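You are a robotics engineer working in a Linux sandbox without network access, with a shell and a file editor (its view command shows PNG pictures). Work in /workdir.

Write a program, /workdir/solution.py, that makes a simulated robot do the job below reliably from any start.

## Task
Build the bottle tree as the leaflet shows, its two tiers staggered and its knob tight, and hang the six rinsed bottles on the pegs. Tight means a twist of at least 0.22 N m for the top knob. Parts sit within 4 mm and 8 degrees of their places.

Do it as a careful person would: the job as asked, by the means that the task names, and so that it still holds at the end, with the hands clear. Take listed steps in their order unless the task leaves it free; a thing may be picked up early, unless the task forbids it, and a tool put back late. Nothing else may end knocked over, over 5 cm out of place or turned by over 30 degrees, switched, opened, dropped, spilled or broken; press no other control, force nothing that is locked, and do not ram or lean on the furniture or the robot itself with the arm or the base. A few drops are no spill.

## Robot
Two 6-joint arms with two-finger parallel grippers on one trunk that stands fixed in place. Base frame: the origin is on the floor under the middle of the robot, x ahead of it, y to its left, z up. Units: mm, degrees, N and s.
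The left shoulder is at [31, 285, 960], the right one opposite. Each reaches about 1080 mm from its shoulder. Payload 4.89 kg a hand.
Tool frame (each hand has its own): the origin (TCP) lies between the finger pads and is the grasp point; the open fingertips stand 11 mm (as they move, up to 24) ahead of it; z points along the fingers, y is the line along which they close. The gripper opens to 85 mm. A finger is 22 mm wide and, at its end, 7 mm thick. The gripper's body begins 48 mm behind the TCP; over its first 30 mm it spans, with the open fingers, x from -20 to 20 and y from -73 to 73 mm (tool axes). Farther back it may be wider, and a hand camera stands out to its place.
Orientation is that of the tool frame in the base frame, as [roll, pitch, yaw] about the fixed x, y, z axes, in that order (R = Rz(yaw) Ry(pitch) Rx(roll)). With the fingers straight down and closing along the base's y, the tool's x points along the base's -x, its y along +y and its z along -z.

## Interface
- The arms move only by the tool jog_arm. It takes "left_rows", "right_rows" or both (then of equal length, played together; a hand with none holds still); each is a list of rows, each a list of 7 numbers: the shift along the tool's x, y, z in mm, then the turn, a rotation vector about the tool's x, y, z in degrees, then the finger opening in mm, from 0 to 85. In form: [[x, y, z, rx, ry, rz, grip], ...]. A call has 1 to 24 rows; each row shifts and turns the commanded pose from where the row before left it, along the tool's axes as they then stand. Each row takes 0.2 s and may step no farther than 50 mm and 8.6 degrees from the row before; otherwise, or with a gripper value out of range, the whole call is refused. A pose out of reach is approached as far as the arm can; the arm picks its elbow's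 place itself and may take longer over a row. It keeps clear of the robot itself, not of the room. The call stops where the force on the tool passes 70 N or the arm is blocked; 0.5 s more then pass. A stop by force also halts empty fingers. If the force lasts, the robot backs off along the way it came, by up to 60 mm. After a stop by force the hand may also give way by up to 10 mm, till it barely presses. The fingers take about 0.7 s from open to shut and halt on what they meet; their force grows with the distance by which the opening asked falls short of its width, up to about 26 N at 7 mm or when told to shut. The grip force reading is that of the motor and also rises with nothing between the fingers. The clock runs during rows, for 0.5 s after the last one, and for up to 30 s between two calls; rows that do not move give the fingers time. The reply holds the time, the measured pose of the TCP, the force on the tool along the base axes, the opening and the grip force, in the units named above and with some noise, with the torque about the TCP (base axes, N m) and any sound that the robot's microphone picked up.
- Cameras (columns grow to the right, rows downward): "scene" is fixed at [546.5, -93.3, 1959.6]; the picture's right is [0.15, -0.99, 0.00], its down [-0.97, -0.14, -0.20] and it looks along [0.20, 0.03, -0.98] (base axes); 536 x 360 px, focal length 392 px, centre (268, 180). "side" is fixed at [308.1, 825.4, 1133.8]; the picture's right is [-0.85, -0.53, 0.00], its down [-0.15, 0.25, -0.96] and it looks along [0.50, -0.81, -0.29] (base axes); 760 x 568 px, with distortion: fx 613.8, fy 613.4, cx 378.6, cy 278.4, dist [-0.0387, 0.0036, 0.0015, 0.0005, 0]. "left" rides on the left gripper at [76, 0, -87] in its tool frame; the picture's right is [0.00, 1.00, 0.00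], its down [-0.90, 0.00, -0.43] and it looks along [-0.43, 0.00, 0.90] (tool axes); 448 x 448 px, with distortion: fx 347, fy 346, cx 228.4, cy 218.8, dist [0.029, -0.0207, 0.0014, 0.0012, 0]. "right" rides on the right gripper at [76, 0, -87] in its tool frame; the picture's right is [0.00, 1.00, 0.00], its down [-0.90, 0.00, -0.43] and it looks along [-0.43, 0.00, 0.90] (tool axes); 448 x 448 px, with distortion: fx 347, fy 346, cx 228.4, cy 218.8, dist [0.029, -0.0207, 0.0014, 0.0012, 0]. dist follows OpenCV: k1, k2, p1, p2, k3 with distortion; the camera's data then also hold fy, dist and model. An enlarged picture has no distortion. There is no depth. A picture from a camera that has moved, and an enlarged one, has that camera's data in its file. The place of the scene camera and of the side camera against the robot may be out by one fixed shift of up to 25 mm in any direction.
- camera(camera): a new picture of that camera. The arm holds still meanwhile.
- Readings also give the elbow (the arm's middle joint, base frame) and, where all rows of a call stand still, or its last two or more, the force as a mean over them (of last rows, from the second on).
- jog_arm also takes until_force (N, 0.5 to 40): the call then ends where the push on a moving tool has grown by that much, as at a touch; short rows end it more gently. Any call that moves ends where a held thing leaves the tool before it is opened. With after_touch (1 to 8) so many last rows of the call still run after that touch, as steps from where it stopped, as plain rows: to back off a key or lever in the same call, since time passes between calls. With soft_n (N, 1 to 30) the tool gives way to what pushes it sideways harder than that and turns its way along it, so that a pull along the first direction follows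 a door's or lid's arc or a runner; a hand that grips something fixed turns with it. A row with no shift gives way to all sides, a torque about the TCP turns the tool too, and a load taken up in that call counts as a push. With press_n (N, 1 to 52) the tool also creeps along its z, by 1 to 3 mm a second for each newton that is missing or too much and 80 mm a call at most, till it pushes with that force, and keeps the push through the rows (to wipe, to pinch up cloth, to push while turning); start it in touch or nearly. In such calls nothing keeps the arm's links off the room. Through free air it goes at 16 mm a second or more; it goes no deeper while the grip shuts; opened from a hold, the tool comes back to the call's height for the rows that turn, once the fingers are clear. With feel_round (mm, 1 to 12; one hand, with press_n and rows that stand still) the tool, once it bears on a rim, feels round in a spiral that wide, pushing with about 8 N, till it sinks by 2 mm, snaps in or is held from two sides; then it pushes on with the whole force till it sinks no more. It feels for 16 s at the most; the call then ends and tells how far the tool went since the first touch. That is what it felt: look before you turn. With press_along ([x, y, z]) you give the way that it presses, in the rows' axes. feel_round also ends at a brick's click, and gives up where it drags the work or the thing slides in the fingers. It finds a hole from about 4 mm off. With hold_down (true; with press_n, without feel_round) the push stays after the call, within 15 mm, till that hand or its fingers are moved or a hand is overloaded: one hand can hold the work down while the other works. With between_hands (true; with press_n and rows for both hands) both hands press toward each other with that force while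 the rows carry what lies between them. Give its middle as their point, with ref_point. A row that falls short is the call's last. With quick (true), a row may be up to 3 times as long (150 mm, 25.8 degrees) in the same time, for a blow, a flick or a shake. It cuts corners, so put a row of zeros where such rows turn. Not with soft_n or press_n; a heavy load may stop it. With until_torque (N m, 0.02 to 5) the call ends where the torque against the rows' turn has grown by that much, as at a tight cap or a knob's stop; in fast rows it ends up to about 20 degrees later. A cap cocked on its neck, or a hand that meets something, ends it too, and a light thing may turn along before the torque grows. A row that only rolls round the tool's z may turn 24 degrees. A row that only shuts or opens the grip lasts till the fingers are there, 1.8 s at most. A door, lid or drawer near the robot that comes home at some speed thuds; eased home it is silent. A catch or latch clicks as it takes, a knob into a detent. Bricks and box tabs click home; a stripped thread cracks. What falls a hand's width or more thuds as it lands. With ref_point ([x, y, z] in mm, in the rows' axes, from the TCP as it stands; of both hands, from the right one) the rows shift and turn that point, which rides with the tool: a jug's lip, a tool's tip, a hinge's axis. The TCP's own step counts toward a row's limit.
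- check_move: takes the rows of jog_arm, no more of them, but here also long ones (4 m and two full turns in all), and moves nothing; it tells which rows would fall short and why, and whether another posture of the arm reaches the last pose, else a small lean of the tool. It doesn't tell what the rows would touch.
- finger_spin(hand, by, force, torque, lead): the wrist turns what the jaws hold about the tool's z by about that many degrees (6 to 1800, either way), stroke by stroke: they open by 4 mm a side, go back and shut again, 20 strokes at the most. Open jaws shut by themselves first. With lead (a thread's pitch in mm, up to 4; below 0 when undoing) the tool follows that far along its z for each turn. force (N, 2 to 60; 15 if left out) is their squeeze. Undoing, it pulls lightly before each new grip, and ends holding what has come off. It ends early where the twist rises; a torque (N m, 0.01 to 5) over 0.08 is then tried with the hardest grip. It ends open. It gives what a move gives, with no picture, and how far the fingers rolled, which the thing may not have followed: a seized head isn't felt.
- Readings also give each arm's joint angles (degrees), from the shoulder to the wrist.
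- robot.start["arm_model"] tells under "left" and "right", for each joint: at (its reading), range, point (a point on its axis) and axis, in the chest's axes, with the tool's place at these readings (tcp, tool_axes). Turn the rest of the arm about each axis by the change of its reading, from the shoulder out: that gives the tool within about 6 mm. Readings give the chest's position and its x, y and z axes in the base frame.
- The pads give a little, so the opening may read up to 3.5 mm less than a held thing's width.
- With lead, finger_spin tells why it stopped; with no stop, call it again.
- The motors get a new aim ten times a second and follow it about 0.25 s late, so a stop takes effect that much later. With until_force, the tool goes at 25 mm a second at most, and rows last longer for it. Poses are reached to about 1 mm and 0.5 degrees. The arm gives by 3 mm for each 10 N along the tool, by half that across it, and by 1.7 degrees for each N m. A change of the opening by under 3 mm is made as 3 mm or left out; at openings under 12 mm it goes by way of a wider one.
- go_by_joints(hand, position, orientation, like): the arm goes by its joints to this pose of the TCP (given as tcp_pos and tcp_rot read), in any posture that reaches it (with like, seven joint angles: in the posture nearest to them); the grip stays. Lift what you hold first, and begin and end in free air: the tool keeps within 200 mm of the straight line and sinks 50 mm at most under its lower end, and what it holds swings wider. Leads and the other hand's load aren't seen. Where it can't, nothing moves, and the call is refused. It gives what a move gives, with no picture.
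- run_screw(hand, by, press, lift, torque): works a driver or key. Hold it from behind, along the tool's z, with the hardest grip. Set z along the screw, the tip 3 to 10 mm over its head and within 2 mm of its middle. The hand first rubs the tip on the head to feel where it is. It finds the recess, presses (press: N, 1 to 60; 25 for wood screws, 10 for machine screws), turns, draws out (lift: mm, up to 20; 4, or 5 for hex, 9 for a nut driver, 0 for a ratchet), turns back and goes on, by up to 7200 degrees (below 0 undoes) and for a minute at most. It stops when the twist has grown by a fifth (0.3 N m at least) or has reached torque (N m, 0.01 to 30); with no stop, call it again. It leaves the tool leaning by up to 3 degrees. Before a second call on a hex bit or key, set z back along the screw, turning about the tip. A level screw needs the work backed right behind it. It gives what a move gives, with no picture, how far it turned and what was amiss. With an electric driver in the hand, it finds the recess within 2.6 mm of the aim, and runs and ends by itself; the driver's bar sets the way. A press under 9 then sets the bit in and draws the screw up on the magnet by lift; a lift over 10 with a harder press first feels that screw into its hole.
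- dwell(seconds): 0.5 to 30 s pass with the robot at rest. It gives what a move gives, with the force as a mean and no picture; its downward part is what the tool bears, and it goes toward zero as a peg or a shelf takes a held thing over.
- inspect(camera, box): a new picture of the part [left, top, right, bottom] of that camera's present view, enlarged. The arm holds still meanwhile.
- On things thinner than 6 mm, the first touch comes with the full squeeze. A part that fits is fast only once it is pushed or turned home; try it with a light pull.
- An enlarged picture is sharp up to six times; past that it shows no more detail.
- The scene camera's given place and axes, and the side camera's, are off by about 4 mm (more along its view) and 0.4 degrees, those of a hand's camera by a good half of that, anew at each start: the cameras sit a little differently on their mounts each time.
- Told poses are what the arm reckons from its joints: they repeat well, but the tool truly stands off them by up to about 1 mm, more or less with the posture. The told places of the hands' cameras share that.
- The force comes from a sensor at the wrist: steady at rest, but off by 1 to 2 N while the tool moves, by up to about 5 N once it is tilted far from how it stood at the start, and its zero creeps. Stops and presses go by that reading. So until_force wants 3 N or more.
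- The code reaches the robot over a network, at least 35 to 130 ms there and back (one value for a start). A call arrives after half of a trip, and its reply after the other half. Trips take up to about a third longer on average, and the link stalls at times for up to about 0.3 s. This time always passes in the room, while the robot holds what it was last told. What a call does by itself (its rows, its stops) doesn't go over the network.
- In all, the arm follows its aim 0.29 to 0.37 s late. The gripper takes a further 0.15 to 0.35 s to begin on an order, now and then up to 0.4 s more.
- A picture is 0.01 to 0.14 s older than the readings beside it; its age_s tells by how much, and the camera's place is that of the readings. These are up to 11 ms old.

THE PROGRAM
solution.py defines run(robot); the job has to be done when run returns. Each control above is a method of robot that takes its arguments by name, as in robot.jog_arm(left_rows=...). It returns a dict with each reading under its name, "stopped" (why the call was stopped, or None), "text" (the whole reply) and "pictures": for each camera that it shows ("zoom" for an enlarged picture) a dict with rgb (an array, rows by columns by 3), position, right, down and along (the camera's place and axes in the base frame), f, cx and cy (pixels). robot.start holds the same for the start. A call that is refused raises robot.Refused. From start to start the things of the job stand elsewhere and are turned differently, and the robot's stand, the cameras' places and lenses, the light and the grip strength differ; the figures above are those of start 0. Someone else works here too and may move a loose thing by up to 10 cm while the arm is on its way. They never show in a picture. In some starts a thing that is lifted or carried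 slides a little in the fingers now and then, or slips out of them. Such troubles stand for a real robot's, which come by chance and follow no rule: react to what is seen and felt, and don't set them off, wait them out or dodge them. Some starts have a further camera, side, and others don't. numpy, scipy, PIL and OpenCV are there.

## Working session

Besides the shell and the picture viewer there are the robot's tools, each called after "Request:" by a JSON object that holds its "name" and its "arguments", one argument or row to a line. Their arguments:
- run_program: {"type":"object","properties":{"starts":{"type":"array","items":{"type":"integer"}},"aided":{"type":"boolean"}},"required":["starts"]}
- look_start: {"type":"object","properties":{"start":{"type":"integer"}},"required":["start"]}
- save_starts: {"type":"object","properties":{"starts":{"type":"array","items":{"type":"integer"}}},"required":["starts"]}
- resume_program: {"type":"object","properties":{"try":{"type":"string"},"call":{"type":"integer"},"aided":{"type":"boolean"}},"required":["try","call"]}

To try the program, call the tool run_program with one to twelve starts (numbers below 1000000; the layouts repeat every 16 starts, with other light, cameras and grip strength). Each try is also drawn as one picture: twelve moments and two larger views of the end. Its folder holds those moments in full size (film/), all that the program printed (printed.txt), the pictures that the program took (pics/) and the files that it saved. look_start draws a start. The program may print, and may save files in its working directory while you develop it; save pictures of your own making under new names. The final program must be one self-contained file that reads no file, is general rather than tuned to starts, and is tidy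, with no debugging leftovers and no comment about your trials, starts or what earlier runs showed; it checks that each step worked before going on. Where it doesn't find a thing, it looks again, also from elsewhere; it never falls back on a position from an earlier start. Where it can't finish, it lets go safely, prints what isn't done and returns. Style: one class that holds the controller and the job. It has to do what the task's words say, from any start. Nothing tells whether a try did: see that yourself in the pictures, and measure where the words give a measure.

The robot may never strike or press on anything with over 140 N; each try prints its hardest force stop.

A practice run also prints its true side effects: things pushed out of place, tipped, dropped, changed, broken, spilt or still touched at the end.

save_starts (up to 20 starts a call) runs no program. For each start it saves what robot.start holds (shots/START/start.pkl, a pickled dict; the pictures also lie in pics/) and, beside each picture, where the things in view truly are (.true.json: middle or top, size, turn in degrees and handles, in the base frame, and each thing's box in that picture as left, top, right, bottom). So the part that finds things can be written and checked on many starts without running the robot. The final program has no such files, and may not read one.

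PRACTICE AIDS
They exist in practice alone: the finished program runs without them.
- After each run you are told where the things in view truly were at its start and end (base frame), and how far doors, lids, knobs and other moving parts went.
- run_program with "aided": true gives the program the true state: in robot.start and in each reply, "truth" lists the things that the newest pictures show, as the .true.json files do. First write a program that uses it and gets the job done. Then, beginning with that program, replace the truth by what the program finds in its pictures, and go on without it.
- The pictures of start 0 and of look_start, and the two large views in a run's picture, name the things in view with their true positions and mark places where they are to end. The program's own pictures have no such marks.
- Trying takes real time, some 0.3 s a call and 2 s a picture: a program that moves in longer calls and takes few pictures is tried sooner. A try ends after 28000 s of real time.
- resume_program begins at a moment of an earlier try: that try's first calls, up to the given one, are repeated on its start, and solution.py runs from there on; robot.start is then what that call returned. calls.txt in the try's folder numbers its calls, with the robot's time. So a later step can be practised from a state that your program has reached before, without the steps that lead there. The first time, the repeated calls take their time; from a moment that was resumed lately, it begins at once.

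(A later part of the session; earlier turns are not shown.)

```bash
cd /workdir/dev; wc -l main.py; cat mk.sh; cat h_stress.py; cat hook.py; sed -n 1,330p main.py
```

```text
1323 main.py
#!/bin/sh
cd /workdir; cat dev/main.py dev/hook.py dev/${1:-h_full.py} > solution.py; python3 -c "import solution"; date
import random
class Drop(Dev):
    cut=None; todo=False; rnd=random.Random()
    def follow(s,hand,path,**o):
        if s.cut is not None and s.held:
            n=len(path)-1
            if s.cut<n:
                rows=np.c_[(*offset(path[:-1],path[1:]),np.where(np.arange(n)<s.cut,s.opening[hand],s.opening[hand]+24))][:s.cut+3][-24:].tolist()
                s.opening[hand]+=24; s.cut=None; s.todo=False
                s.readings=s.robot.jog_arm(**{hand+'_rows':rows}); s.readings=s.robot.dwell(seconds=.5); raise RuntimeError('TEST DROP at '+f1(s.tool(hand)[:3,3]))
            s.cut-=n
        return Dev.follow(s,hand,path,**o)
    def pick(s,plan):
        s.cut=s.rnd.randrange(0,{'sleeve':8,'knob':10,'tier':12,'bottle':22}[plan.thing.name]) if s.todo else None; Dev.pick(s,plan)
    def measure_hold(s,*a): s.cut=None; s.todo=False; return Dev.measure_hold(s,*a)
    def mount(s,name,*a): s.todo=name!='bottle' or s.rnd.random()<.5; return Dev.mount(s,name,*a)
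    def fasten(s): s.mount('knob',s.base,rise(KNOB_START)); print('knob on')
    def set_aside(s,*a): print('set aside',a[0]); Dev.set_aside(s,*a)
def run(robot):
    t=time.time(); Drop(Spy(robot)).run(); print('real',round(time.time()-t),'cpu',round(time.process_time()))


# ======================= development hook (not part of the final program)
import pickle, sys, time
def true_pose(t):
    c=np.array(t['centre']); n=t['name']
    if 'wine' in n: return 'bottle',c,t
    if 'tier' in n: return 'tier',(pose(c)@spin(t['yaw'])@pose((-23,0,-49)))[:3,3],t
    for k,h in(('base',94),('sleeve',20),('knob',16.5)):
        if k in n: return k,c-h*Z,t
    return None,None,t
def f1(v): return '('+' '.join(f'{x:.1f}' for x in np.ravel(v))+')'
class Spy:
    def __init__(s,r): s.r=r; s.start=r.start; s.Refused=r.Refused; s.truth=r.start.get('truth'); s.n=0; s.log=open('moves.txt','w',buffering=1)
    def __getattr__(s,name):
        def call(**k):
            out=getattr(s.r,name)(**k); s.n+=1
            if name=='inspect': s.truth=out.get('truth'); s.truths[s.n]=s.truth
            else:
                h=s.h='left' if 'left_rows' in k else 'right' if 'right_rows' in k else s.h; rows=k.get(h+'_rows',[])
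                fr=sys._getframe(1); names=[]
                while fr and len(names)<4: names.append(fr.f_code.co_name); fr=fr.f_back
                extra=out['text'].split('chest axes')[-1].split(']]')[-1].strip()[:200]
                if 'tighten' in names: extra+=' '+str([(t['name'][-4:],t['yaw']) for t in out.get('truth') or [] if 'knob' in t['name'] or 'base' in t['name']])
                if 'hear' in out['text'] or 'sound' in out['text']: extra+=' SOUND '+' '.join(l for l in out['text'].split('\n') if 'hear' in l or 'sound' in l)[:120]
                print(s.n,out['clock'],h[0],'<'.join(n for n in names if n not in('follow','require')),len(rows),f1(out[h+'_tcp_pos']),'F',f1(out[h+'_wrist_force']),'M',out[h+'_moment'],'g',out[h+'_opening'],(out['stopped'] or '')[:70] if not extra else '',extra,file=s.log)
            return out
        return call
    truths={}; h='left'
class Dev(BottleTree):
    nfit=0
    def take(s,name,*a):
        shot=BottleTree.take(s,name,*a); shot.call=s.robot.n; shot.pic=len(s.robot.truths)-1; shot.name=name; return shot
    def identify(s,camera,guesses):
        n=len(s.loose); BottleTree.identify(s,camera,guesses)
        if len(s.loose)>n:
            th=s.loose[-1]; k=th.name; P=[transform(th.pose@spin(a),np.array([{'sleeve':(0,0,20),'knob':(0,0,16.5),'tier':(23,0,49),'bottle':(0,0,95)}[k]],float))[0] for a in(0,120,240)]
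            T=[t for tr in list(s.robot.truths.values())[-3:] for t in tr or [] if t['name'].endswith(k)]
            e=min([(norm(p-t['centre']),f1(p-t['centre'])+f" truetilt {t['tilt']}") for p in P for t in T],default=(0,''))[1]
            print(f'  identify {k} by {camera} of {len(guesses)} score {th.score:.2f} at {f1(middle_of(th))} tilt {angle(th.pose[:3,2],Z):.0f} err {e}',file=s.robot.log)
        else: print(f'  reject {guesses[0].name} of {len(guesses)} at {f1(middle_of(guesses[0]))}',file=s.robot.log)
    def seize(s,plan):
        print(f'  plan {plan.thing.name} {plan.hand} cost {plan.cost:.0f} grasp {f1(inv(plan.hold)[:3,3])} lean {angle(inv(plan.hold)[:3,2],-Z):.0f}',file=s.robot.log); BottleTree.seize(s,plan)
    def fit(s,shots,bodies,reaches=(8,5,3,2,1.2),cameras=()):
        who=sys._getframe(1).f_code.co_name
        if who in('match','find_loose'): return BottleTree.fit(s,shots,bodies,reaches,cameras)
        s.nfit+=1
        ev=s.things()+([s.held.thing] if s.held else [])
        keep=[sh.rgb for sh in shots]; allt={id(t):t for t in ev+[t for b in bodies for t,_ in b.starts]}.values(); kinds=[t.kind for t in allt]
        for sh in shots: sh.rgb=None
        for t in allt: t.kind=None
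        with open('fits.pkl','ab') as f: pickle.dump(dict(n=s.nfit,who=who,shots=shots,bodies=bodies,ev=ev,reaches=reaches,cameras=cameras,truth=[s.robot.truths.get(sh.call) for sh in shots]),f)
        for sh,r in zip(shots,keep): sh.rgb=r
        for t,k in zip(allt,kinds): t.kind=k
        BottleTree.fit(s,shots,bodies,reaches,cameras)
        T=[true_pose(t) for sh in shots for t in (s.robot.truths.get(sh.call) or [])]
        for b in bodies:
            th=b.things[0]; p=th.pose[:3,3]+(95*th.pose[:3,2] if th.name=='bottle' else 0); yaw=np.degrees(np.arctan2(th.pose[1,0],th.pose[0,0]))
            e=min([(norm(p-c),f1(p-c)+(f' yaw {(yaw-t["yaw"]+30)%60-30:.1f}' if n in('base','tier') else '')) for n,c,t in T if n==th.name],default=(0,''))[1]
            d=inv(b.frame)@th.pose@inv(b.starts[0][1])@b.frame
            print(f'  fit{s.nfit} {who} {th.name} seen {b.seen} sup {b.support:.2f} at {f1(p)} moved {f1(offset(np.eye(4),d))} err {e}',file=s.robot.log)
"""Builds the bottle tree, tightens its knob and hangs the six bottles on its pegs.

Things are found in the scene camera's picture and measured by fitting their outlines to
enlarged pictures. Poses are 4 x 4 matrices in the base frame; units are mm, degrees and N.
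A part's own z runs along its bore, so every part goes home along -z of its seat.
"""
from contextlib import suppress
from itertools import product
from types import SimpleNamespace as Record

import cv2
import numpy as np
from numpy.linalg import inv, norm
from scipy.ndimage import gaussian_filter, gaussian_filter1d, map_coordinates, maximum_filter
from scipy.spatial.transform import Rotation

X, Y, Z = np.eye(3)
SIDE = {"left": 1, "right": -1}
OTHER = {"left": "right", "right": "left"}
UPPER_ARM, FOREARM, WRIST_ACROSS, WRIST_ALONG, TOOL_LENGTH = 425.0, 392.0, 134.0, 100.0, 242.2
JOINT_RANGE = np.array([[-165, -90, 0, -62, 14, -171], [165, 108, 160, 268, 166, 171]])
WORK_AREA = np.array([[560, -680], [1300, 680]])
WORK_MIDDLE = np.array([880.0, 0.0, 740.0])
DISH_COLOUR = np.array([1.06, 1.0, 0.89])

STACK = (("sleeve", 22), ("tier", 62), ("sleeve", 98), ("tier", 138), ("knob", 174))
POST_TOP, STUD_TOP, KNOB_START, PITCH = 173.3, 188, 183, 1.5
PEG_LENGTH, CRADLE_TOP, DISH_FLOOR = 78, 12, 8
ENTRY_GAP, BACK_OFF, LIFT, REACH = 12, 60, 70, 1055
FLAT, FREE = (6, 6, 0.3, 0.1, 0.1, 8), (4, 4, 6, 10, 10, 8)  # spreads of a thing at rest in a fit
BEARING_TWIST = 0.12
TIGHT_TWISTS = (0.48, 0.35, 0.33, 0.31, 0.29)  # N m: the first felt once, or the second twice, and so on
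ATTEMPTS = 5


# ---------------------------------------------------------------- geometry

def unit(vector):
    return vector / (norm(vector, axis=-1, keepdims=True) + 1e-12)


def pose(shift=(0, 0, 0), turn=(0, 0, 0)):
    """Poses from shifts and rotation vectors."""
    shift, turn = np.broadcast_arrays(shift, turn)
    result = np.zeros(shift.shape[:-1] + (4, 4))
    rotation = Rotation.from_rotvec(np.radians(turn).reshape(-1, 3)).as_matrix()
    result[..., :3, :3] = rotation.reshape(shift.shape[:-1] + (3, 3))
    result[..., :3, 3] = shift
    result[..., 3, 3] = 1
    return result


def spin(angles):
    return pose(turn=np.multiply.outer(angles, Z))


def rise(heights):
    return pose(np.multiply.outer(heights, Z))


def offset(start, end):
    """Shift and rotation vector that lead from one pose to another, in the first one's axes."""
    step = inv(start) @ end
    return step[..., :3, 3], Rotation.from_matrix(step[..., :3, :3]).as_rotvec(degrees=True)


def angle(first, second):
    return np.degrees(np.arccos(np.clip(first @ second, -1, 1)))


def transform(at, points):
    return points @ np.swapaxes(at[..., :3, :3], -1, -2) + at[..., None, :3, 3]


def move_balls(at, balls):
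    """Balls are rows of x, y, z and radius."""
    return np.c_[transform(at, balls[:, :3]), balls[:, 3]]


def rod(length, radius, at=np.eye(4), ring=0):
    """A cylinder along z of a pose; with ring, a tube of that radius and half that wall."""
    return [*at[:3, 3], *at[:3, 2], length, radius, ring]


def move_rods(at, rods):
    return np.c_[transform(at, rods[:, :3]), rods[:, 3:6] @ at[:3, :3].T, rods[:, 6:]]


def rod_distance(points, rods):
    """Signed distance from points to the nearest rod."""
    points, rods = points.astype(np.float32), rods.astype(np.float32)
    start, axis, (length, radius, ring) = rods[:, :3], rods[:, 3:6], rods[:, 6:].T
    along = points @ axis.T - (start * axis).sum(1)
    square = (points ** 2).sum(-1)[..., None] - 2 * points @ start.T + (start ** 2).sum(1)
    radial = abs(np.sqrt(np.maximum(square - along ** 2, 0)) - ring) - radius
    axial = abs(along - length / 2) - length / 2
    outside = np.sqrt(np.maximum(radial, 0) ** 2 + np.maximum(axial, 0) ** 2)
    return (outside + np.minimum(np.maximum(radial, axial), 0)).min(-1)


# ---------------------------------------------------------------- the arms

def shoulder(hand):
    return np.array([60.0, 420.0 * SIDE[hand], 960.0])


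def arm_plane(heading):
    cos, sin = np.cos(heading), np.sin(heading)
    return np.stack([cos, sin, 0 * cos], -1), np.stack([-sin, cos, 0 * cos], -1)


def solve_arm(hand, tool):
    """Joint angles for tool poses, and the reserve (about mm) to the limits of the arm."""
    side, x, z = SIDE[hand], tool[..., :3, 0], tool[..., :3, 2]
    wrist = tool[..., :3, 3] - TOOL_LENGTH * z - shoulder(hand)
    heading = np.arctan2(wrist[..., 1], wrist[..., 0]) + side * np.arcsin(
        np.minimum(WRIST_ACROSS / norm(wrist[..., :2], axis=-1), 1))
    ahead, across = arm_plane(heading)
    link = unit(np.cross(z, across))
    end = wrist - WRIST_ALONG * link
    out, up = (end * ahead).sum(-1), end[..., 2]
    stretch = np.hypot(out, up)
    bend = np.arccos(np.clip(
        (stretch ** 2 - UPPER_ARM ** 2 - FOREARM ** 2) / (2 * UPPER_ARM * FOREARM), -1, 1))
    lift = np.arctan2(out, up) - np.arctan2(FOREARM * np.sin(bend), UPPER_ARM + FOREARM * np.cos(bend))
    nod = lift + bend - np.arctan2((link * ahead).sum(-1), link[..., 2]) + np.pi / 2
    swing = np.arccos(np.clip(-side * (z * across).sum(-1), -1, 1))
    roll = np.arctan2(side * (np.cross(link, x) * z).sum(-1), -(x * link).sum(-1))
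    joints = np.degrees(np.stack([-side * heading, lift, bend, nod, swing, roll], -1))
    joints[..., 3] = (joints[..., 3] + 77) % 360 - 77
    room = 2 * np.minimum(joints - JOINT_RANGE[0] + [0, 0, 90, 0, 0, 0], JOINT_RANGE[1] - joints)
    return joints, np.minimum(room.min(-1), UPPER_ARM + FOREARM - 2 - stretch)


def place_arm(hand, joints):
    """Tool poses for joint angles, and the centres of balls that cover forearm and wrist."""
    side = SIDE[hand]
    turn, lift, bend, nod, swing, roll = np.moveaxis(np.radians(joints), -1, 0)[..., None]
    ahead, across = arm_plane(-side * turn[..., 0])
    upper, fore, link = (np.sin(a) * ahead + np.cos(a) * Z
                         for a in (lift, lift + bend, lift + bend - nod + np.pi / 2))
    elbow = shoulder(hand) + UPPER_ARM * upper
    end = elbow + FOREARM * fore
    corner = end - WRIST_ACROSS * side * across
    z = np.sin(swing) * np.cross(across, link) - side * np.cos(swing) * across
    x = side * np.sin(roll) * np.cross(z, link) - np.cos(roll) * link
    tool = pose(corner + WRIST_ALONG * link + TOOL_LENGTH * z)
    tool[..., :3, :3] = np.stack([x, np.cross(z, x), z], -1)
    centres = [elbow + FOREARM * fore * part for part in (0.25, 0.4, 0.55, 0.7, 0.85, 1)]
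    centres += [(end + corner) / 2, corner - 20 * link, corner + 45 * link]
    return tool, np.stack(centres, -2)


ARM_RADIUS = 55


def hand_balls(opening):
    """Balls that cover a hand, in its tool frame."""
    pad, tip = opening / 2, 22 - 11 * (opening / 85) ** 3
    knuckle, joint = np.array([pad + 26, tip - 52]), np.array([58 + opening / 14, -72 - opening / 4])
    link, root = np.array([pad + 6, tip - 44]), np.array([13, -82])
    half = [(x, pad + 3.5, tip - 4, 4) for x in (-7, 0, 7)]
    half += [(x, pad + 6.5, tip - back, 7) for x in (-4.5, 4.5) for back in (13, 22, 31, 40)]
    half += [(x, pad + 16, tip - 48, 9) for x in (-6, 6)]
    half += [(0, *point, 14) for point in np.linspace(knuckle, joint, 4)]
    half += [(x, *point, 9) for x in (-11, 11) for point in np.linspace(link, root, 5)[1:4]]
    half += [(0, 14, -71, 19), (0, 26, -90, 20), (-45, 8, -96, 14), (-45, 8, -115, 14), (80, 8, -103, 20)]
    middle = [(55, 0, -117, 9), (0, 0, -128, 43), (0, 0, -160, 45), (0, 0, -195, 47), (0, 0, -250, 55)]
    return np.r_[half, np.multiply(half, [1, -1, 1, 1]), middle]


def leaning(lean, flip=0):
    """A tool pose that points down z of a frame, leaning towards its x, with y level."""
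    return pose(turn=(180 - lean) * Y) @ spin(flip)


# ---------------------------------------------------------------- the things

def lathe(*profile, corners=40, at=np.eye(4)):
    """The corners of a convex turned piece with a profile of (radius, height) pairs."""
    rim = spin(np.arange(corners) * 360 / corners)[:, :3, 0]
    return transform(at, np.concatenate([radius * rim + height * Z for radius, height in profile]))


def make_kind(colour, groups, rods, middle, blob, rests, turns, grasps, **more):
    """A kind of thing: groups of convex pieces that share an outline, and rods for its bulk.

    Rests are families of poses in which it can lie, the usual one first. Turns and flips leave its
    shape as it is. Marks are the outlines that show once it is mounted; haze is how unsharp they are.
    """
    rods = np.array(rods, float)
    balls = []
    for *start, ax, ay, az, length, radius, ring in rods:
        if not ring and radius < 2 * length:
            inset = min(radius, length / 2)
            for along in np.linspace(inset, length - inset, int(np.ceil(length / radius))):
                balls.append([*(start + along * np.array([ax, ay, az])), radius])
    tools, grips, costs = map(np.array, zip(*grasps))
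    return Record(
        colour=colour, groups=groups, rods=rods, balls=np.array(balls), middle=middle * Z, blob=blob,
        size=norm(np.concatenate(groups[0]) - middle * Z, axis=1).max(), rests=rests, turns=turns,
        grasps=Record(tools=tools, grips=grips, costs=costs),
        **{"marks": groups, "haze": 0, "flips": [], "lift": LIFT, **more})


def make_grasps(along, leans, depth=0, rolls=(0,), at=np.eye(4), extra=0):
    """Grasps across a round piece along z of a pose. Each list starts with the best choice."""
    grasps = []
    for height, lean, roll, flip in product(along, leans, rolls, (0, 180)):
        grip = at @ pose(height * Z, roll * Z)
        cost = abs(height - along[0]) / 12 + abs(lean - leans[0]) / 15 + flip / 180 + abs(roll) / 30
        grasps.append((grip @ leaning(lean, flip) @ rise(depth), grip, cost + extra))
    return grasps


def lying(height, tilt, headings):
    return rise(height) @ spin(headings) @ pose(turn=-tilt * Y)


def make_kinds():
    collar = pose((50, 0, 34), 38 * Y)
    pegs = spin([0, 120, 240]) @ collar
    under = transform(collar, np.array([[9, 0, -4.4], [-9, 0, -4.4]]))
    fin = np.array([[18, 0, 0], [34, 0, 0], [18, 0, 30], *under])
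    fin = np.r_[fin + 6 * Y, fin - 6 * Y]
    tier = [lathe((21.8, 0), (21.8, 36))]
    for turn, peg in zip(spin([0, 120, 240]), pegs):
        tier += [lathe((6.5, 0), (6.5, PEG_LENGTH - 5), (3.5, PEG_LENGTH), corners=20, at=peg),
                 lathe((14, -4.4), (14, 0), corners=24, at=peg), transform(turn, fin)]
    hexagon = dict(corners=6, at=spin(30))
    chamfer = (12.7, POST_TOP - 7), (9.25, POST_TOP)
    post = [lathe((12.7, 22), *chamfer, **hexagon),
            lathe((4.9, POST_TOP), (4.9, STUD_TOP - 1), (4.2, STUD_TOP), corners=20)]
    bottle = [lathe((11.3, 0.5), (13, 2), (13, 11.5)), lathe((11.3, 1), (11.3, 42)),
              lathe((11.3, 42), (14.3, 56)),
              lathe((14.3, 56), (22.4, 71), (25.6, 85), (25.6, 186), (24.5, 189))]
    upright, around = spin([0]), spin(range(0, 360, 15))
    return pegs, {
        "base": make_kind(
            "pale", [[lathe((119.8, 2), (125, 28), corners=72)], post, [lathe(*chamfer, **hexagon)]],
            [rod(28, 3, ring=122), rod(DISH_FLOOR, 122), rod(22, 30), rod(POST_TOP, 12.7), rod(STUD_TOP, 5)],
            middle=25, blob=70, rests=[upright], turns=spin(range(0, 360, 60)), width=22, opening=56,
            grasps=make_grasps((70, 85), (50, 40, 60), at=spin(30))),
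        "sleeve": make_kind(
            "pale", [[lathe((20, 0), (20, 40))]], [rod(40, 20)], marks=[[lathe((13.8, 40))]],
            middle=25, blob=13, count=2, rests=[upright, lying(20, 90, range(0, 180, 20))],
            turns=around, flips=[lying(40, 180, 0)], width=40, opening=58, lift=20,
            grasps=make_grasps((25,), (50, 45, 55, 60))
            + make_grasps((24,), (55, 45, 65, 30, 0, 90), depth=-7, extra=60)),
        "tier": make_kind(
            "red", [tier],
            [rod(36, 22)] + [rod(PEG_LENGTH, 6.5, peg) for peg in pegs]
            + [rod(30, 14, peg @ rise(-30)) for peg in pegs],
            middle=30, blob=20, count=2, rests=[spin(range(0, 120, 5)), lying(19, 59, range(0, 360, 6))],
            turns=spin([0, 120, 240]), width=13, opening=40,
            grasps=make_grasps((45,), (0, 15, -15, 30, -30, 45, -45), rolls=range(-90, 91, 15), at=collar)),
        "knob": make_kind(
            "red", [[lathe((19.8, 0), (19.8, 25.6), (18, 27.8), (13.5, 30.4), (8.5, 32), (2, 32.8))]],
            [rod(33, 20)], middle=25, blob=13, count=1,
            rests=[upright, lying(20, 90, range(0, 360, 30)), lying(33, 180, [0])],
            turns=around, width=40, opening=58, lift=20,
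            grasps=make_grasps((26,), (30, 20, 40, 50))
            + make_grasps((19,), (50, 35, 65, 0, 90), depth=-7, extra=60)
            + make_grasps((13,), (130, 145, 115), depth=-7, extra=60)),
        "bottle": make_kind(
            "green", [bottle], [rod(60, 14), rod(20, 22, rise(55)), rod(120, 27, rise(70))],
            middle=112, blob=22, haze=1.3, count=6, rests=[lying(32, 90, range(0, 360, 6))],
            turns=around, width=54, opening=70,
            grasps=make_grasps((112, 100, 124, 90, 135), (75, 90, 60, 105, 45, 120, 30), depth=-5)),
    }


PEGS, KINDS = make_kinds()


def make_thing(name, at):
    return Record(name=name, kind=KINDS[name], pose=at)


def middle_of(thing):
    return transform(thing.pose, thing.kind.middle[None])[0]


def lay_thing(name, rest, spot):
    """A thing in a pose of rest, with its middle over a spot."""
    middle = middle_of(make_thing(name, rest))
    return make_thing(name, pose(spot - middle * (X + Y)) @ rest)


# ---------------------------------------------------------------- pictures

def colour_level(colour, rgb):
    """How far pixels have a colour: about 0 on the table and 1 on a thing of that colour."""
    r, g, b = np.moveaxis(rgb, -1, 0)
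    if colour == "red":
        level = ((r - g) / (r + g + 15) - 0.1) / 0.4
    elif colour == "green":
        level = ((g - r) / (g + r + 15) + (2 * g - r - b) / (2 * g + r + b + 30)) / 0.3
    else:
        level = ((b - g) / (b + g + 15) + 0.25 - np.maximum((r - g) / (r + g + 15) - 0.2, 0)) / 0.2
    return np.clip(level, -0.1, 1.3)


def camera_pose(picture):
    at = pose(picture["position"])
    axes = np.stack([picture["right"], picture["down"], picture["along"]], 1)
    at[:3, :3] = Rotation.from_matrix(axes).as_matrix()
    return at


def project(shot, points):
    """Pixels and depths of points."""
    local = (points - shot.pose[:3, 3]) @ shot.pose[:3, :3]
    return shot.f * local[:, :2] / local[:, 2:] + shot.centre, local[:, 2]


def silhouette(shot, things, corner=(0, 0), size=None):
    """A mask of the pixels that things cover, in the whole picture or a square part of it."""
    mask = np.zeros((size, size) if size else shot.rgb.shape[:2], np.uint8)
    for thing in things:
        for piece in thing.kind.groups[0]:
            pixels, depth = project(shot, transform(thing.pose, piece))
            if depth.min() > 15:
                hull = cv2.convexHull(np.round((pixels - corner) * 8).astype(np.int32))
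                cv2.fillConvexPoly(mask, hull, 1, shift=3)
    return mask


def group_outline(shot, pieces, spacing=5):
    """Points on the common outline of convex pieces, with outward normals in the picture."""
```

```bash
cd /workdir/dev; sed -n 330,830p main.py
```

```text
    """Points on the common outline of convex pieces, with outward normals in the picture."""
    hulls = []
    for piece in pieces:
        pixels, depth = project(shot, piece)
        if depth.min() > 15:
            order = cv2.convexHull(pixels.astype(np.float32), returnPoints=False)[:, 0]
            sides = np.roll(pixels[order], -1, 0) - pixels[order]
            hulls.append(Record(corners=piece[order], pixels=pixels[order], lengths=norm(sides, axis=1),
                                normals=unit(sides[:, ::-1] * [1, -1])))
    points, normals = [np.zeros((0, 3))], [np.zeros((0, 2))]
    for hull in hulls:
        ends = np.cumsum(hull.lengths)
        along = np.arange(spacing / 2, ends[-1], spacing)
        side = np.searchsorted(ends, along)
        rest = ((ends[side] - along) / hull.lengths[side])[:, None]
        point = hull.corners[side] * rest + np.roll(hull.corners, -1, 0)[side] * (1 - rest)
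        pixel, normal = project(shot, point)[0], hull.normals[side]
        keep = ((pixel > 5) & (pixel < np.subtract(shot.rgb.shape[1::-1], 6))).all(1)
        for other in hulls:
            if other is not hull:
                beyond = (pixel + 2 * normal) @ other.normals.T - (other.pixels * other.normals).sum(1)
                keep &= beyond.max(1) > 1
        points.append(point[keep])
        normals.append(normal[keep])
    return np.concatenate(points), np.concatenate(normals)


def outline(shot, thing, others):
    """The part of a thing's outline that nothing hides and that borders on another colour."""
    found = [group_outline(shot, [transform(thing.pose, piece) for piece in group])
             for group in thing.kind.groups]
    points, normals = (np.concatenate(part) for part in zip(*found))
    balls = np.concatenate([shot.arms, *(move_balls(other.pose, other.kind.balls) for other in others)])
    rays, centres, radii = points - shot.pose[:3, 3], balls[:, :3] - shot.pose[:3, 3], balls[:, 3]
    along = unit(rays) @ centres.T
    nearest = np.minimum(along, norm(rays, axis=1)[:, None])
    gap = (centres ** 2).sum(1) - 2 * along * nearest + nearest ** 2
    seen = ~((gap < (radii + 1) ** 2) & (along > radii)).any(1)
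    if thing.kind.colour != "pale":
        alike = silhouette(shot, [other for other in others if other.kind.colour == thing.kind.colour])
        column, row = (project(shot, points)[0] + 3 * normals).astype(int).T
        seen &= alike[row, column] == 0
    return points[seen], normals[seen]


def find_edges(shot, colour, pixels, normals, reach):
    """Distances along the normals to where a thing of that colour ends, and where one was found."""
    steps = np.arange(-reach - 3, reach + 3.1, 0.5)
    line = pixels[:, None] + steps[:, None] * normals[:, None]
    rgb = np.stack([map_coordinates(plane, [line[..., 1], line[..., 0]], order=1, mode="nearest")
                    for plane in np.moveaxis(shot.rgb, -1, 0)], -1)
    level = colour_level(colour, rgb)
    if colour == "green":
        # Glass fades out towards its outline and has bright spots: its outermost tint counts.
        tint = 2 * np.minimum(gaussian_filter1d(level, 1.5, axis=1), 0.35)
        level = np.maximum.accumulate(tint[:, ::-1], axis=1)[:, ::-1]
    strength = -6 * gaussian_filter1d(level, 2, axis=1, order=1)
    change = strength if colour == "green" else norm(gaussian_filter1d(rgb, 1.6, axis=1, order=1), axis=2)
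    if colour == "pale":
        strength = np.maximum(strength, 0) + 20 * change / (norm(rgb, axis=2) + 60)
    rows = np.arange(len(pixels))
    rough = (strength * np.exp(-0.5 * (steps / reach) ** 2) * (abs(steps) <= reach)).argmax(1)
    near = abs(np.arange(len(steps)) - rough[:, None]) <= 3
    best = np.clip((change * near).argmax(1), 1, len(steps) - 2)
    before, peak, after = (change[rows, best + shift] for shift in (-1, 0, 1))
    fraction = np.clip(0.5 * (before - after) / (before - 2 * peak + after - 1e-6), -1, 1)
    return steps[best] + 0.5 * fraction, strength[rows, rough] > 0.25


def leverage(frame, points, pull):
    """Change of the residuals with a shift and a turn of the points about a frame."""
    axes = frame[:3, :3]
    return np.c_[pull @ axes, np.radians(np.cross(points - frame[:3, 3], pull)) @ axes]


def body(things, frame, spread, riders=()):
    """Things that move as one in a fit, by about that spread in the axes of the frame."""
    starts = [(thing, thing.pose) for thing in (*things, *riders)]
    return Record(things=things, frame=frame, spread=spread, starts=starts)


def fit_outlines(shots, bodies, everything, reaches, cameras=()):
    """Moves the bodies, and the mounts of the cameras given, till outlines and edges agree.

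    Each body is told how many points of its outline were in view and which share lay on an edge.
    """
    blocks = [*bodies, *shots, *cameras]
    slots = {id(block): slice(6 * i, 6 * i + 6) for i, block in enumerate(blocks)}
    stiffness = np.concatenate([block.spread for block in blocks]) ** -2.0
    state = np.zeros(len(stiffness))
    mounts = {id(camera): camera.error for camera in cameras}

    def moved(block):
        return pose(*state[slots[id(block)]].reshape(2, 3))

    def settle():
        for camera in cameras:
            camera.error = mounts[id(camera)] @ moved(camera)
        for shot in shots:
            shot.pose = shot.told @ shot.camera.error @ moved(shot)
        for part in bodies:
            for thing, start in part.starts:
                thing.pose = part.frame @ moved(part) @ inv(part.frame) @ start

    for reach in reaches:
        settle()
        slopes, misses = [np.zeros((0, len(state)))], [np.zeros(0)]
        for part in bodies:
            part.seen, matched = 0, 0
            for shot, thing in product(shots, part.things):
                points, normals = outline(shot, thing, [other for other in everything if other is not thing])
                if not len(points):
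                    continue
                pixels, depth = project(shot, points)
                scale = shot.f / np.median(depth)
                window = np.clip(max(reach, 2 * thing.kind.haze) * scale, 2.5, 45)
                miss, found = find_edges(shot, thing.kind.colour, pixels, normals, window)
                part.seen += len(points)
                matched += (found & (abs(miss) < max(1.2, max(0.6, thing.kind.haze) * scale))).sum()
                slant = ((pixels - shot.centre) * normals).sum(1)
                pull = np.c_[shot.f * normals, -slant] / depth[:, None] @ shot.pose[:3, :3].T
                slope = np.zeros((len(points), len(state)))
                slope[:, slots[id(part)]] = leverage(part.frame, points, pull)
                for block in (shot, shot.camera):
                    if id(block) in slots:
                        slope[:, slots[id(block)]] = -leverage(shot.pose, points, pull)
                slopes.append(slope[found] / (0.4 * window))
                misses.append(miss[found] / (0.4 * window))
            part.support = matched / max(part.seen, 1)
        slope, miss = np.concatenate(slopes), np.concatenate(misses)
        step = np.zeros(len(state))
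        for _ in range(6):
            weight = 0.5 / (1 + (miss - slope @ step) ** 2) ** 2
            normal = slope.T @ (slope * weight[:, None]) + np.diag(stiffness)
            step = np.linalg.solve(normal, slope.T @ (weight * miss) - stiffness * state)
        state += step
    settle()
    for part in bodies:
        part.shift = state[slots[id(part)]][:3]


def on_plane(shot, pixel, height):
    ray = shot.pose[:3, :3] @ np.append((pixel - shot.centre) / shot.f, 1)
    return shot.pose[:3, 3] + ray * (height - shot.pose[2, 3]) / min(ray[2], -1e-3)


def search(shot, name, table, known):
    """For each place where a thing of that name may lie, the likeliest first, guesses at its pose."""
    kind = KINDS[name]
    level = colour_level(kind.colour, shot.rgb)
    alike = [thing for thing in known if thing.kind.colour == kind.colour]
    level[cv2.dilate(silhouette(shot, alike), np.ones((5, 5))) > 0] = 0
    scale = shot.f / norm(on_plane(shot, shot.centre, table) - shot.pose[:3, 3])
    blobs = gaussian_filter(level, kind.blob * scale) - gaussian_filter(level, 2.5 * kind.blob * scale)
    peaks = np.argwhere((blobs == maximum_filter(blobs, int(2 * kind.blob * scale) + 1)) & (blobs > 0.08))
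    half, play = int((7 * kind.blob + 20) * scale), int(1.5 * kind.blob * scale) + 2
    padded = np.pad(level, half + play)
    band = np.ones((2 * int(5 * scale + 1.5) + 1,) * 2)

    def guess(seed, rest):
        height = middle_of(make_thing(name, rest))[2]
        thing = lay_thing(name, rest, on_plane(shot, seed, table + height) - height * Z)
        inside = silhouette(shot, [thing], seed - half, 2 * half + 1)
        ring = cv2.dilate(inside, band) - inside
        template = inside / max(inside.sum(), 1) - ring / max(ring.sum(), 1)
        patch = padded[seed[1]:, seed[0]:][:2 * (half + play) + 1, :2 * (half + play) + 1]
        _, score, _, best = cv2.minMaxLoc(cv2.matchTemplate(patch, template.astype(np.float32), cv2.TM_CCORR))
        thing = lay_thing(name, rest, on_plane(shot, seed + best - play, table + height) - height * Z)
        thing.score = score
        return thing

    places = []
    for seed in sorted(peaks[:, ::-1], key=lambda peak: -blobs[peak[1], peak[0]]):
        spot = on_plane(shot, seed, table + 30)[:2]
        if len(places) < 16 and ((spot > WORK_AREA[0]) & (spot < WORK_AREA[1])).all():
            usual, *others = (sorted((guess(seed, rest) for rest in family), key=lambda thing: -thing.score)
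                              for family in kind.rests)
            guesses = sum((family[:12] for family in others), usual[:1])
            places.append((max(thing.score for thing in guesses), guesses))
    return [guesses for score, guesses in sorted(places, key=lambda place: -place[0])[:10] if score > 0.15]


# ---------------------------------------------------------------- the job

class BottleTree:
    """The controller and the job. A step that fails raises RuntimeError and is tried again."""

    def __init__(self, robot):
        self.robot = robot
        self.readings = robot.start
        self.opening = dict.fromkeys(SIDE, 85.0)
        self.cameras = {}
        for name in ("scene", *SIDE):
            picture = robot.start["pictures"][name]
            carrier = self.tool(name) if name in SIDE else np.eye(4)
            self.cameras[name] = Record(
                mount=inv(carrier) @ camera_pose(picture), error=np.eye(4), f=picture["f"],
                centre=np.array([picture["cx"], picture["cy"]]),
                size=np.array(picture["rgb"].shape[1::-1]), gain=np.ones(3),
                spread=np.repeat((2.5, 0.3) if name in SIDE else (12, 0.5), 3))
        self.table = WORK_MIDDLE[2]
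        self.base = self.base_home = None
        self.mounted, self.loose = [], []
        self.layout = []  # the loose things as they lay at first
        self.bumps = []  # rods where a finger has met something
        self.held = None
        self.tight = False

    # ------------------------------------------------------------ moving

    def tool(self, hand):
        at = pose(self.readings[hand + "_tcp_pos"])
        at[:3, :3] = Rotation.from_euler("xyz", self.readings[hand + "_tcp_rot"], degrees=True).as_matrix()
        return at

    def force(self, hand):
        return np.array(self.readings[hand + "_wrist_force"])

    def follow(self, hand, path, **options):
        """Goes along poses, the first being the present one. False if the robot stopped it."""
        rows = np.c_[(*offset(path[:-1], path[1:]), np.full(len(path) - 1, self.opening[hand]))].tolist()
        for first in range(0, len(rows), 24):
            try:
                self.readings = self.robot.jog_arm(**{hand + "_rows": rows[first:first + 24]}, **options)
            except self.robot.Refused as refusal:
                raise RuntimeError(f"a move was refused: {refusal}") from refusal
            if self.readings["stopped"]:
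                return False
        return True

    def line(self, hand, target, step=40, **options):
        start = self.tool(hand)
        shift, turn = offset(start, target)
        parts = np.linspace(0, 1, int(max(norm(shift) / step, norm(turn) / 8)) + 2)[:, None]
        return self.follow(hand, start @ pose(parts * shift, parts * turn), **options)

    def settle(self, hand, target, slack=0.7):
        """Ends a move in free air at its target."""
        for _ in range(2):
            shift, turn = offset(self.tool(hand), target)
            if norm(shift) < slack and norm(turn) < slack:
                return
            self.require(self.line(hand, target))

    def grip(self, hand, opening):
        self.opening[hand] = float(opening)
        self.follow(hand, np.array([self.tool(hand)] * 2))

    def require(self, went):
        if not went:
            raise RuntimeError(self.readings["stopped"])

    def things(self):
        return [thing for thing in (self.base, *self.mounted, *self.loose) if thing]

    def arm_balls(self, hand):
        tool = self.tool(hand)
        centres = place_arm(hand, solve_arm(hand, tool)[0])[1]
        return np.r_[move_balls(tool, hand_balls(self.readings[hand + "_opening"])),
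                     np.c_[centres, np.full(len(centres), ARM_RADIUS)]]

    def bulk(self, things):
        """Rods for these things and for the cradles that the bottles lay in."""
        cradles = [rod(CRADLE_TOP, 60, pose((thing.pose @ rise(135))[:3, 3] * (X + Y) + self.table * Z))
                   for thing in self.layout if thing.name == "bottle"]
        rods = [move_rods(thing.pose, thing.kind.rods) for thing in things]
        return np.concatenate([*rods, np.reshape(cradles + self.bumps, (-1, 9))])

    def obstacles(self, hand, without=()):
        things = [thing for thing in self.things() if all(thing is not other for other in without)]
        return np.r_[self.bulk(things), [rod(420, 130, self.tool(OTHER[hand]) @ rise(-380))]]

    def clearance(self, hand, joints, balls, rods, floor):
        """Least distance from the arm, with these balls on its tool, to rods, floor and forearm."""
        tool, arm = place_arm(hand, joints)
        carried = transform(tool, balls[:, :3])
        centres = np.concatenate([carried, arm], -2)
        radii = np.r_[balls[:, 3], np.full(arm.shape[-2], ARM_RADIUS)]
        room = np.minimum(rod_distance(centres, rods), centres[..., 2] - floor) - radii
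        far = balls[:, 2] > -200
        own = norm(carried[..., far, None, :] - arm[..., None, :6, :], axis=-1).min(-1)
        return np.minimum(room.min(-1), (own - balls[far, 3] - ARM_RADIUS).min(-1))

    def strain(self, hand, stations, rods, floor):
        """A cost for each choice of stations (tool poses, opening); infinite if one is barred."""
        solved = [solve_arm(hand, tools) for tools, _ in stations]
        reserve = np.min([reserve for _, reserve in solved], 0)
        cost = np.where(reserve > 0, 40 * np.exp(-np.maximum(reserve, 0) / 15), np.inf)
        for (joints, _), (_, opening) in zip(solved, stations):
            free = np.isfinite(cost)
            if free.any():
                room = self.clearance(hand, joints[free], hand_balls(opening), rods, floor)
                cost[free] += np.where(room > 1, 15 * np.exp(-np.maximum(room, 0) / 5), np.inf)
        return cost + abs(solved[0][0][..., 4] - 90) / 60 + abs(solved[0][0][..., 5]) / 120

    def joint_path(self, hand, start, end, step, turn):
        """Joint angles from start to end, with tool poses no farther apart than step and turn."""
        shifts, turns = offset(*(place_arm(hand, np.linspace(start, end, 13))[0][part]
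                                 for part in (slice(0, -1), slice(1, None))))
        count = 12.2 * max(norm(shifts, axis=1).max() / step, norm(turns, axis=1).max() / turn)
        return np.linspace(start, end, int(count) + 2)

    def travel(self, hand, target):
        """Goes to a pose by the cheapest free way over two via poses."""
        balls, rods = hand_balls(self.opening[hand]), self.obstacles(hand)
        carrying = self.held and self.held.hand == hand
        if carrying:
            balls = np.r_[balls, move_balls(self.held.hold, self.held.thing.kind.balls)]

        def vias(at, other):
            home, onward = (unit((goal - at[:3, 3]) * (X + Y)) for goal in (shoulder(hand), other[:3, 3]))
            shifts = [up * Z for up in (0, 30, 60, 100, 150, 240)]
            shifts += [up * (Z + home) for up in (60, 150, 260)] + [up * Z + 70 * onward for up in (50, 110)]
            joints, reserve = solve_arm(hand, pose(shifts) @ at)
            return [joints[0], *joints[1:][reserve[1:] > 5]]

        def cost(start, end):
            if start is end:
                return 0
            path = self.joint_path(hand, start, end, 20, 6)
            room = self.clearance(hand, path, balls, rods, self.table)
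            if room[1:].min() < min(0, room[0] - 1):
                return np.inf
            x, _, height = (place_arm(hand, path)[0][:, :3, 3] - self.table * Z).T
            if carrying:
                # A load is carried no higher than it needs to be, and away from the table's front.
                toll = height / 50 * (0.6 + np.maximum(self.base.pose[0, 3] - 110 - x, 0) / 60)
            else:
                toll = 2 * (height < 170)
            return 5 + (1 + 30 * np.exp(-room / 14) + toll).sum()

        firsts, lasts = vias(self.tool(hand), target), vias(target, self.tool(hand))
        leave = [cost(firsts[0], via) for via in firsts]
        arrive = [cost(via, lasts[0]) for via in lasts]
        total, i, j = min((leave[i] + cost(firsts[i], lasts[j]) + arrive[j], i, j)
                          for i, j in product(range(len(firsts)), range(len(lasts))))
        if not np.isfinite(total):
            raise RuntimeError(f"no free way for the {hand} hand")
        for start, end in ((firsts[0], firsts[i]), (firsts[i], lasts[j]), (lasts[j], lasts[0])):
            if start is not end:
                present = solve_arm(hand, self.tool(hand))[0]
                self.require(self.follow(hand, place_arm(hand, self.joint_path(hand, present, end, 45, 8))[0]))
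        shift, turn = offset(self.tool(hand), target)
        if norm(shift) > 15 or norm(turn) > 6:
            raise RuntimeError(f"the {hand} hand fell short")

    def aim(self, hand, eye, target, roll=0):
        """The tool pose that puts a hand's camera at eye, looking at target."""
        sight = unit(target - eye)
        heading = np.degrees(np.arctan2(sight[1], sight[0]))
        camera = pose(eye) @ spin(heading) @ leaning(angle(sight, -Z), 90 + roll)
        return camera @ inv(self.cameras[hand].mount)

    def park(self):
        """Both hands go where they hide nothing from the scene camera and can watch the tree."""
        for hand in sorted(SIDE, key=lambda name: -self.tool(name)[0, 3]):
            eye = np.array([390, 400 * SIDE[hand], 1130])
            target = self.aim(hand, eye, WORK_MIDDLE + 120 * Z)
            shift, turn = offset(self.tool(hand), target)
            if norm(shift) > 15 or norm(turn) > 6:
                self.travel(hand, target)

    # ------------------------------------------------------------ looking

    def take(self, name, target=None, radius=None):
        """An undistorted picture, enlarged to a ball about the target if one is given."""
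        camera = self.cameras[name]
        middle, half = camera.size / 2, camera.size / 2
        if target is not None:
            carrier = self.tool(name) if name in SIDE else np.eye(4)
            local = transform(inv(carrier @ camera.mount @ camera.error), target[None])[0]
            depth = max(local[2], 1)
            half = half * np.clip(camera.f * radius / depth / half[1], 1 / 6, 1)
            middle = np.clip(camera.centre + camera.f * local[:2] / depth, half, camera.size - half)
        box = np.round(np.r_[middle - half, middle + half]).astype(int).tolist()
        picture = self.robot.inspect(camera=name, box=box)["pictures"]["zoom"]
        told = camera_pose(picture)
        return Record(
            camera=camera, rgb=(picture["rgb"] * camera.gain).astype(np.float32), f=picture["f"],
            centre=np.array([picture["cx"], picture["cy"]]) - 0.5, told=told, pose=told @ camera.error,
            arms=np.concatenate([self.arm_balls(hand) for hand in SIDE]),
            spread=np.repeat((0.5, 0.06) if name in SIDE else (0.2, 0.02), 3))

    def fit(self, shots, bodies, reaches=(8, 5, 3, 2, 1.2), cameras=()):
        everything = self.things() + ([self.held.thing] if self.held else [])
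        fit_outlines(shots, bodies, everything, reaches, cameras)

    def tree_body(self, spread=(3, 3, 0.5, 0.1, 0.1, 0.3)):
        parts = [thing for thing in self.mounted if thing.name != "bottle"]
        return body([self.base, *parts], self.base.pose, spread, self.mounted)

    def move_tree(self, at):
        step = at @ inv(self.base.pose)
        for thing in (self.base, *self.mounted):
            thing.pose = step @ thing.pose

    def resting_body(self, thing, spread):
        return body([thing], pose(middle_of(thing)), spread)

    def lookouts(self):
        """Cameras that overlook the table: the scene camera first, then the hands, moved over it."""
        self.park()
        yield "scene"
        for hand, x in product(SIDE, (950, 720)):
            eye = np.array([x - 330, 280 * SIDE[hand], 1280])
            self.travel(hand, self.aim(hand, eye, np.array([x, 200 * SIDE[hand], self.table])))
            yield hand
            self.park()

    def find_base(self):
        """Finds where the base stands. Gives how far that is from where it was thought to be."""
        for camera in self.lookouts():
            shot = self.take(camera)
            for thing, in search(shot, "base", self.table, []):
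                found = self.resting_body(thing, (15, 15, 3, 0.1, 0.1, 0.1))
                fit_outlines([shot], [found], [], (20, 12, 8, 5))
                if found.support > 0.6:
                    if not self.base:
                        self.base, self.base_home = thing, thing.pose[:3, 3]
                    shift = thing.pose[:3, 3] - self.base.pose[:3, 3]
                    self.move_tree(pose(shift) @ self.base.pose)
                    self.park()
                    return norm(shift[:2])
        raise RuntimeError("the base is not to be seen")

    def views_of_base(self, hand):
        """Takes a hand's camera round the base. Gives whole views and close ones of the post's top."""
        centre, rods = self.base.pose[:3, 3], self.obstacles(hand)
        home = unit((shoulder(hand) - centre) * (X + Y))
        whole, close = [self.take(hand, centre + 80 * Z, 190)], []
        for turn, slope, roll, distance, height in (
                (-60, 78, 0, 270, 130), (0, 20, 0, 350, 70), (60, 78, 0, 270, 130), (0, 58, -150, 330, 100)):
            for share in (1, 0.8, 0.6):
                sight = transform(spin(share * turn * SIDE[hand]), home[None])[0]
                eye = height * Z + distance * (np.sin(np.radians(slope)) * sight + np.cos(np.radians(slope)) * Z)
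                target = self.aim(hand, centre + eye, centre + height * Z, share * roll * SIDE[hand])
                if self.strain(hand, [(target[None], 85)], rods, self.table + 105)[0] < 30:
                    self.travel(hand, target)
                    whole.append(self.take(hand))
                    close.append(self.take(hand, centre + 165 * Z, 35))
                    break
        self.park()
        return whole, close

    def fit_base(self, shots, details):
        """Fits the base and the cameras' mounts to pictures from all sides. False if they disagree."""
        cameras = list(self.cameras.values())
        errors = [camera.error for camera in cameras]
        self.fit(shots, [self.tree_body((20, 20, 5, 0.05, 0.05, 0.1))], (35, 25, 15, 8, 4, 2), cameras)
        options = []
        for start in self.base.pose @ spin(range(-60, 60, 15)):
            self.move_tree(start)
            tree = self.tree_body((1, 1, 1, 0.05, 0.05, 8))
            self.fit(details, [tree], (4, 2, 1.2, 0.8, 0.5))
            options.append((tree.support, self.base.pose))
        self.move_tree(max(options, key=lambda option: option[0])[1])
        tree = self.tree_body((3, 3, 3, 0.05, 0.05, 3))
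        self.fit(shots + details, [tree], (2, 1.2, 0.8, 0.8), cameras)
        if tree.support < 0.55:
            for camera, error in zip(cameras, errors):
                camera.error = error
        return tree.support >= 0.55

    def calibrate(self):
        """Measures the base from several sides, and with it each camera's mount and colour cast."""
        self.find_base()
        for _ in range(ATTEMPTS):
            shots, details = [self.take("scene", middle_of(self.base), 200)], []
            for hand in SIDE:
                whole, close = self.views_of_base(hand)
                shots += whole
                details += close
            if self.find_base() < 4 and self.fit_base(shots, details):
                break
            print("The base has moved while it was measured.")
        else:
            raise RuntimeError("the base could not be measured")
        self.table = self.base.pose[2, 3]
        for camera in self.cameras.values():
            colour = np.median(np.concatenate([shot.rgb[silhouette(shot, [self.base]) > 0]
                                               for shot in shots if shot.camera is camera]), axis=0)
            camera.gain = camera.gain * DISH_COLOUR * colour[1] / colour

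    def track(self):
        """Follows the tree where it has been shifted or turned."""
        self.park()
        shots = [self.take(camera, self.base.pose[:3, 3] + 90 * Z, 190) for camera in self.cameras]
        tree = self.tree_body((8, 8, 0.5, 0.05, 0.05, 8))
        self.fit(shots, [tree], (16, 10, 6, 3, 2, 1.2))
        if tree.support < 0.6:
            self.calibrate()

    def missing(self, name):
        known = sum(thing.name == name for thing in self.things())
        return KINDS[name].count - known

    def views(self, cameras, things):
        """Pictures that are enlarged to take in these things."""
        middles = np.array([middle_of(thing) for thing in things])
        centre = (middles.min(0) + middles.max(0)) / 2
        radius = norm(middles - centre, axis=1).max() + things[0].kind.size + 20
```

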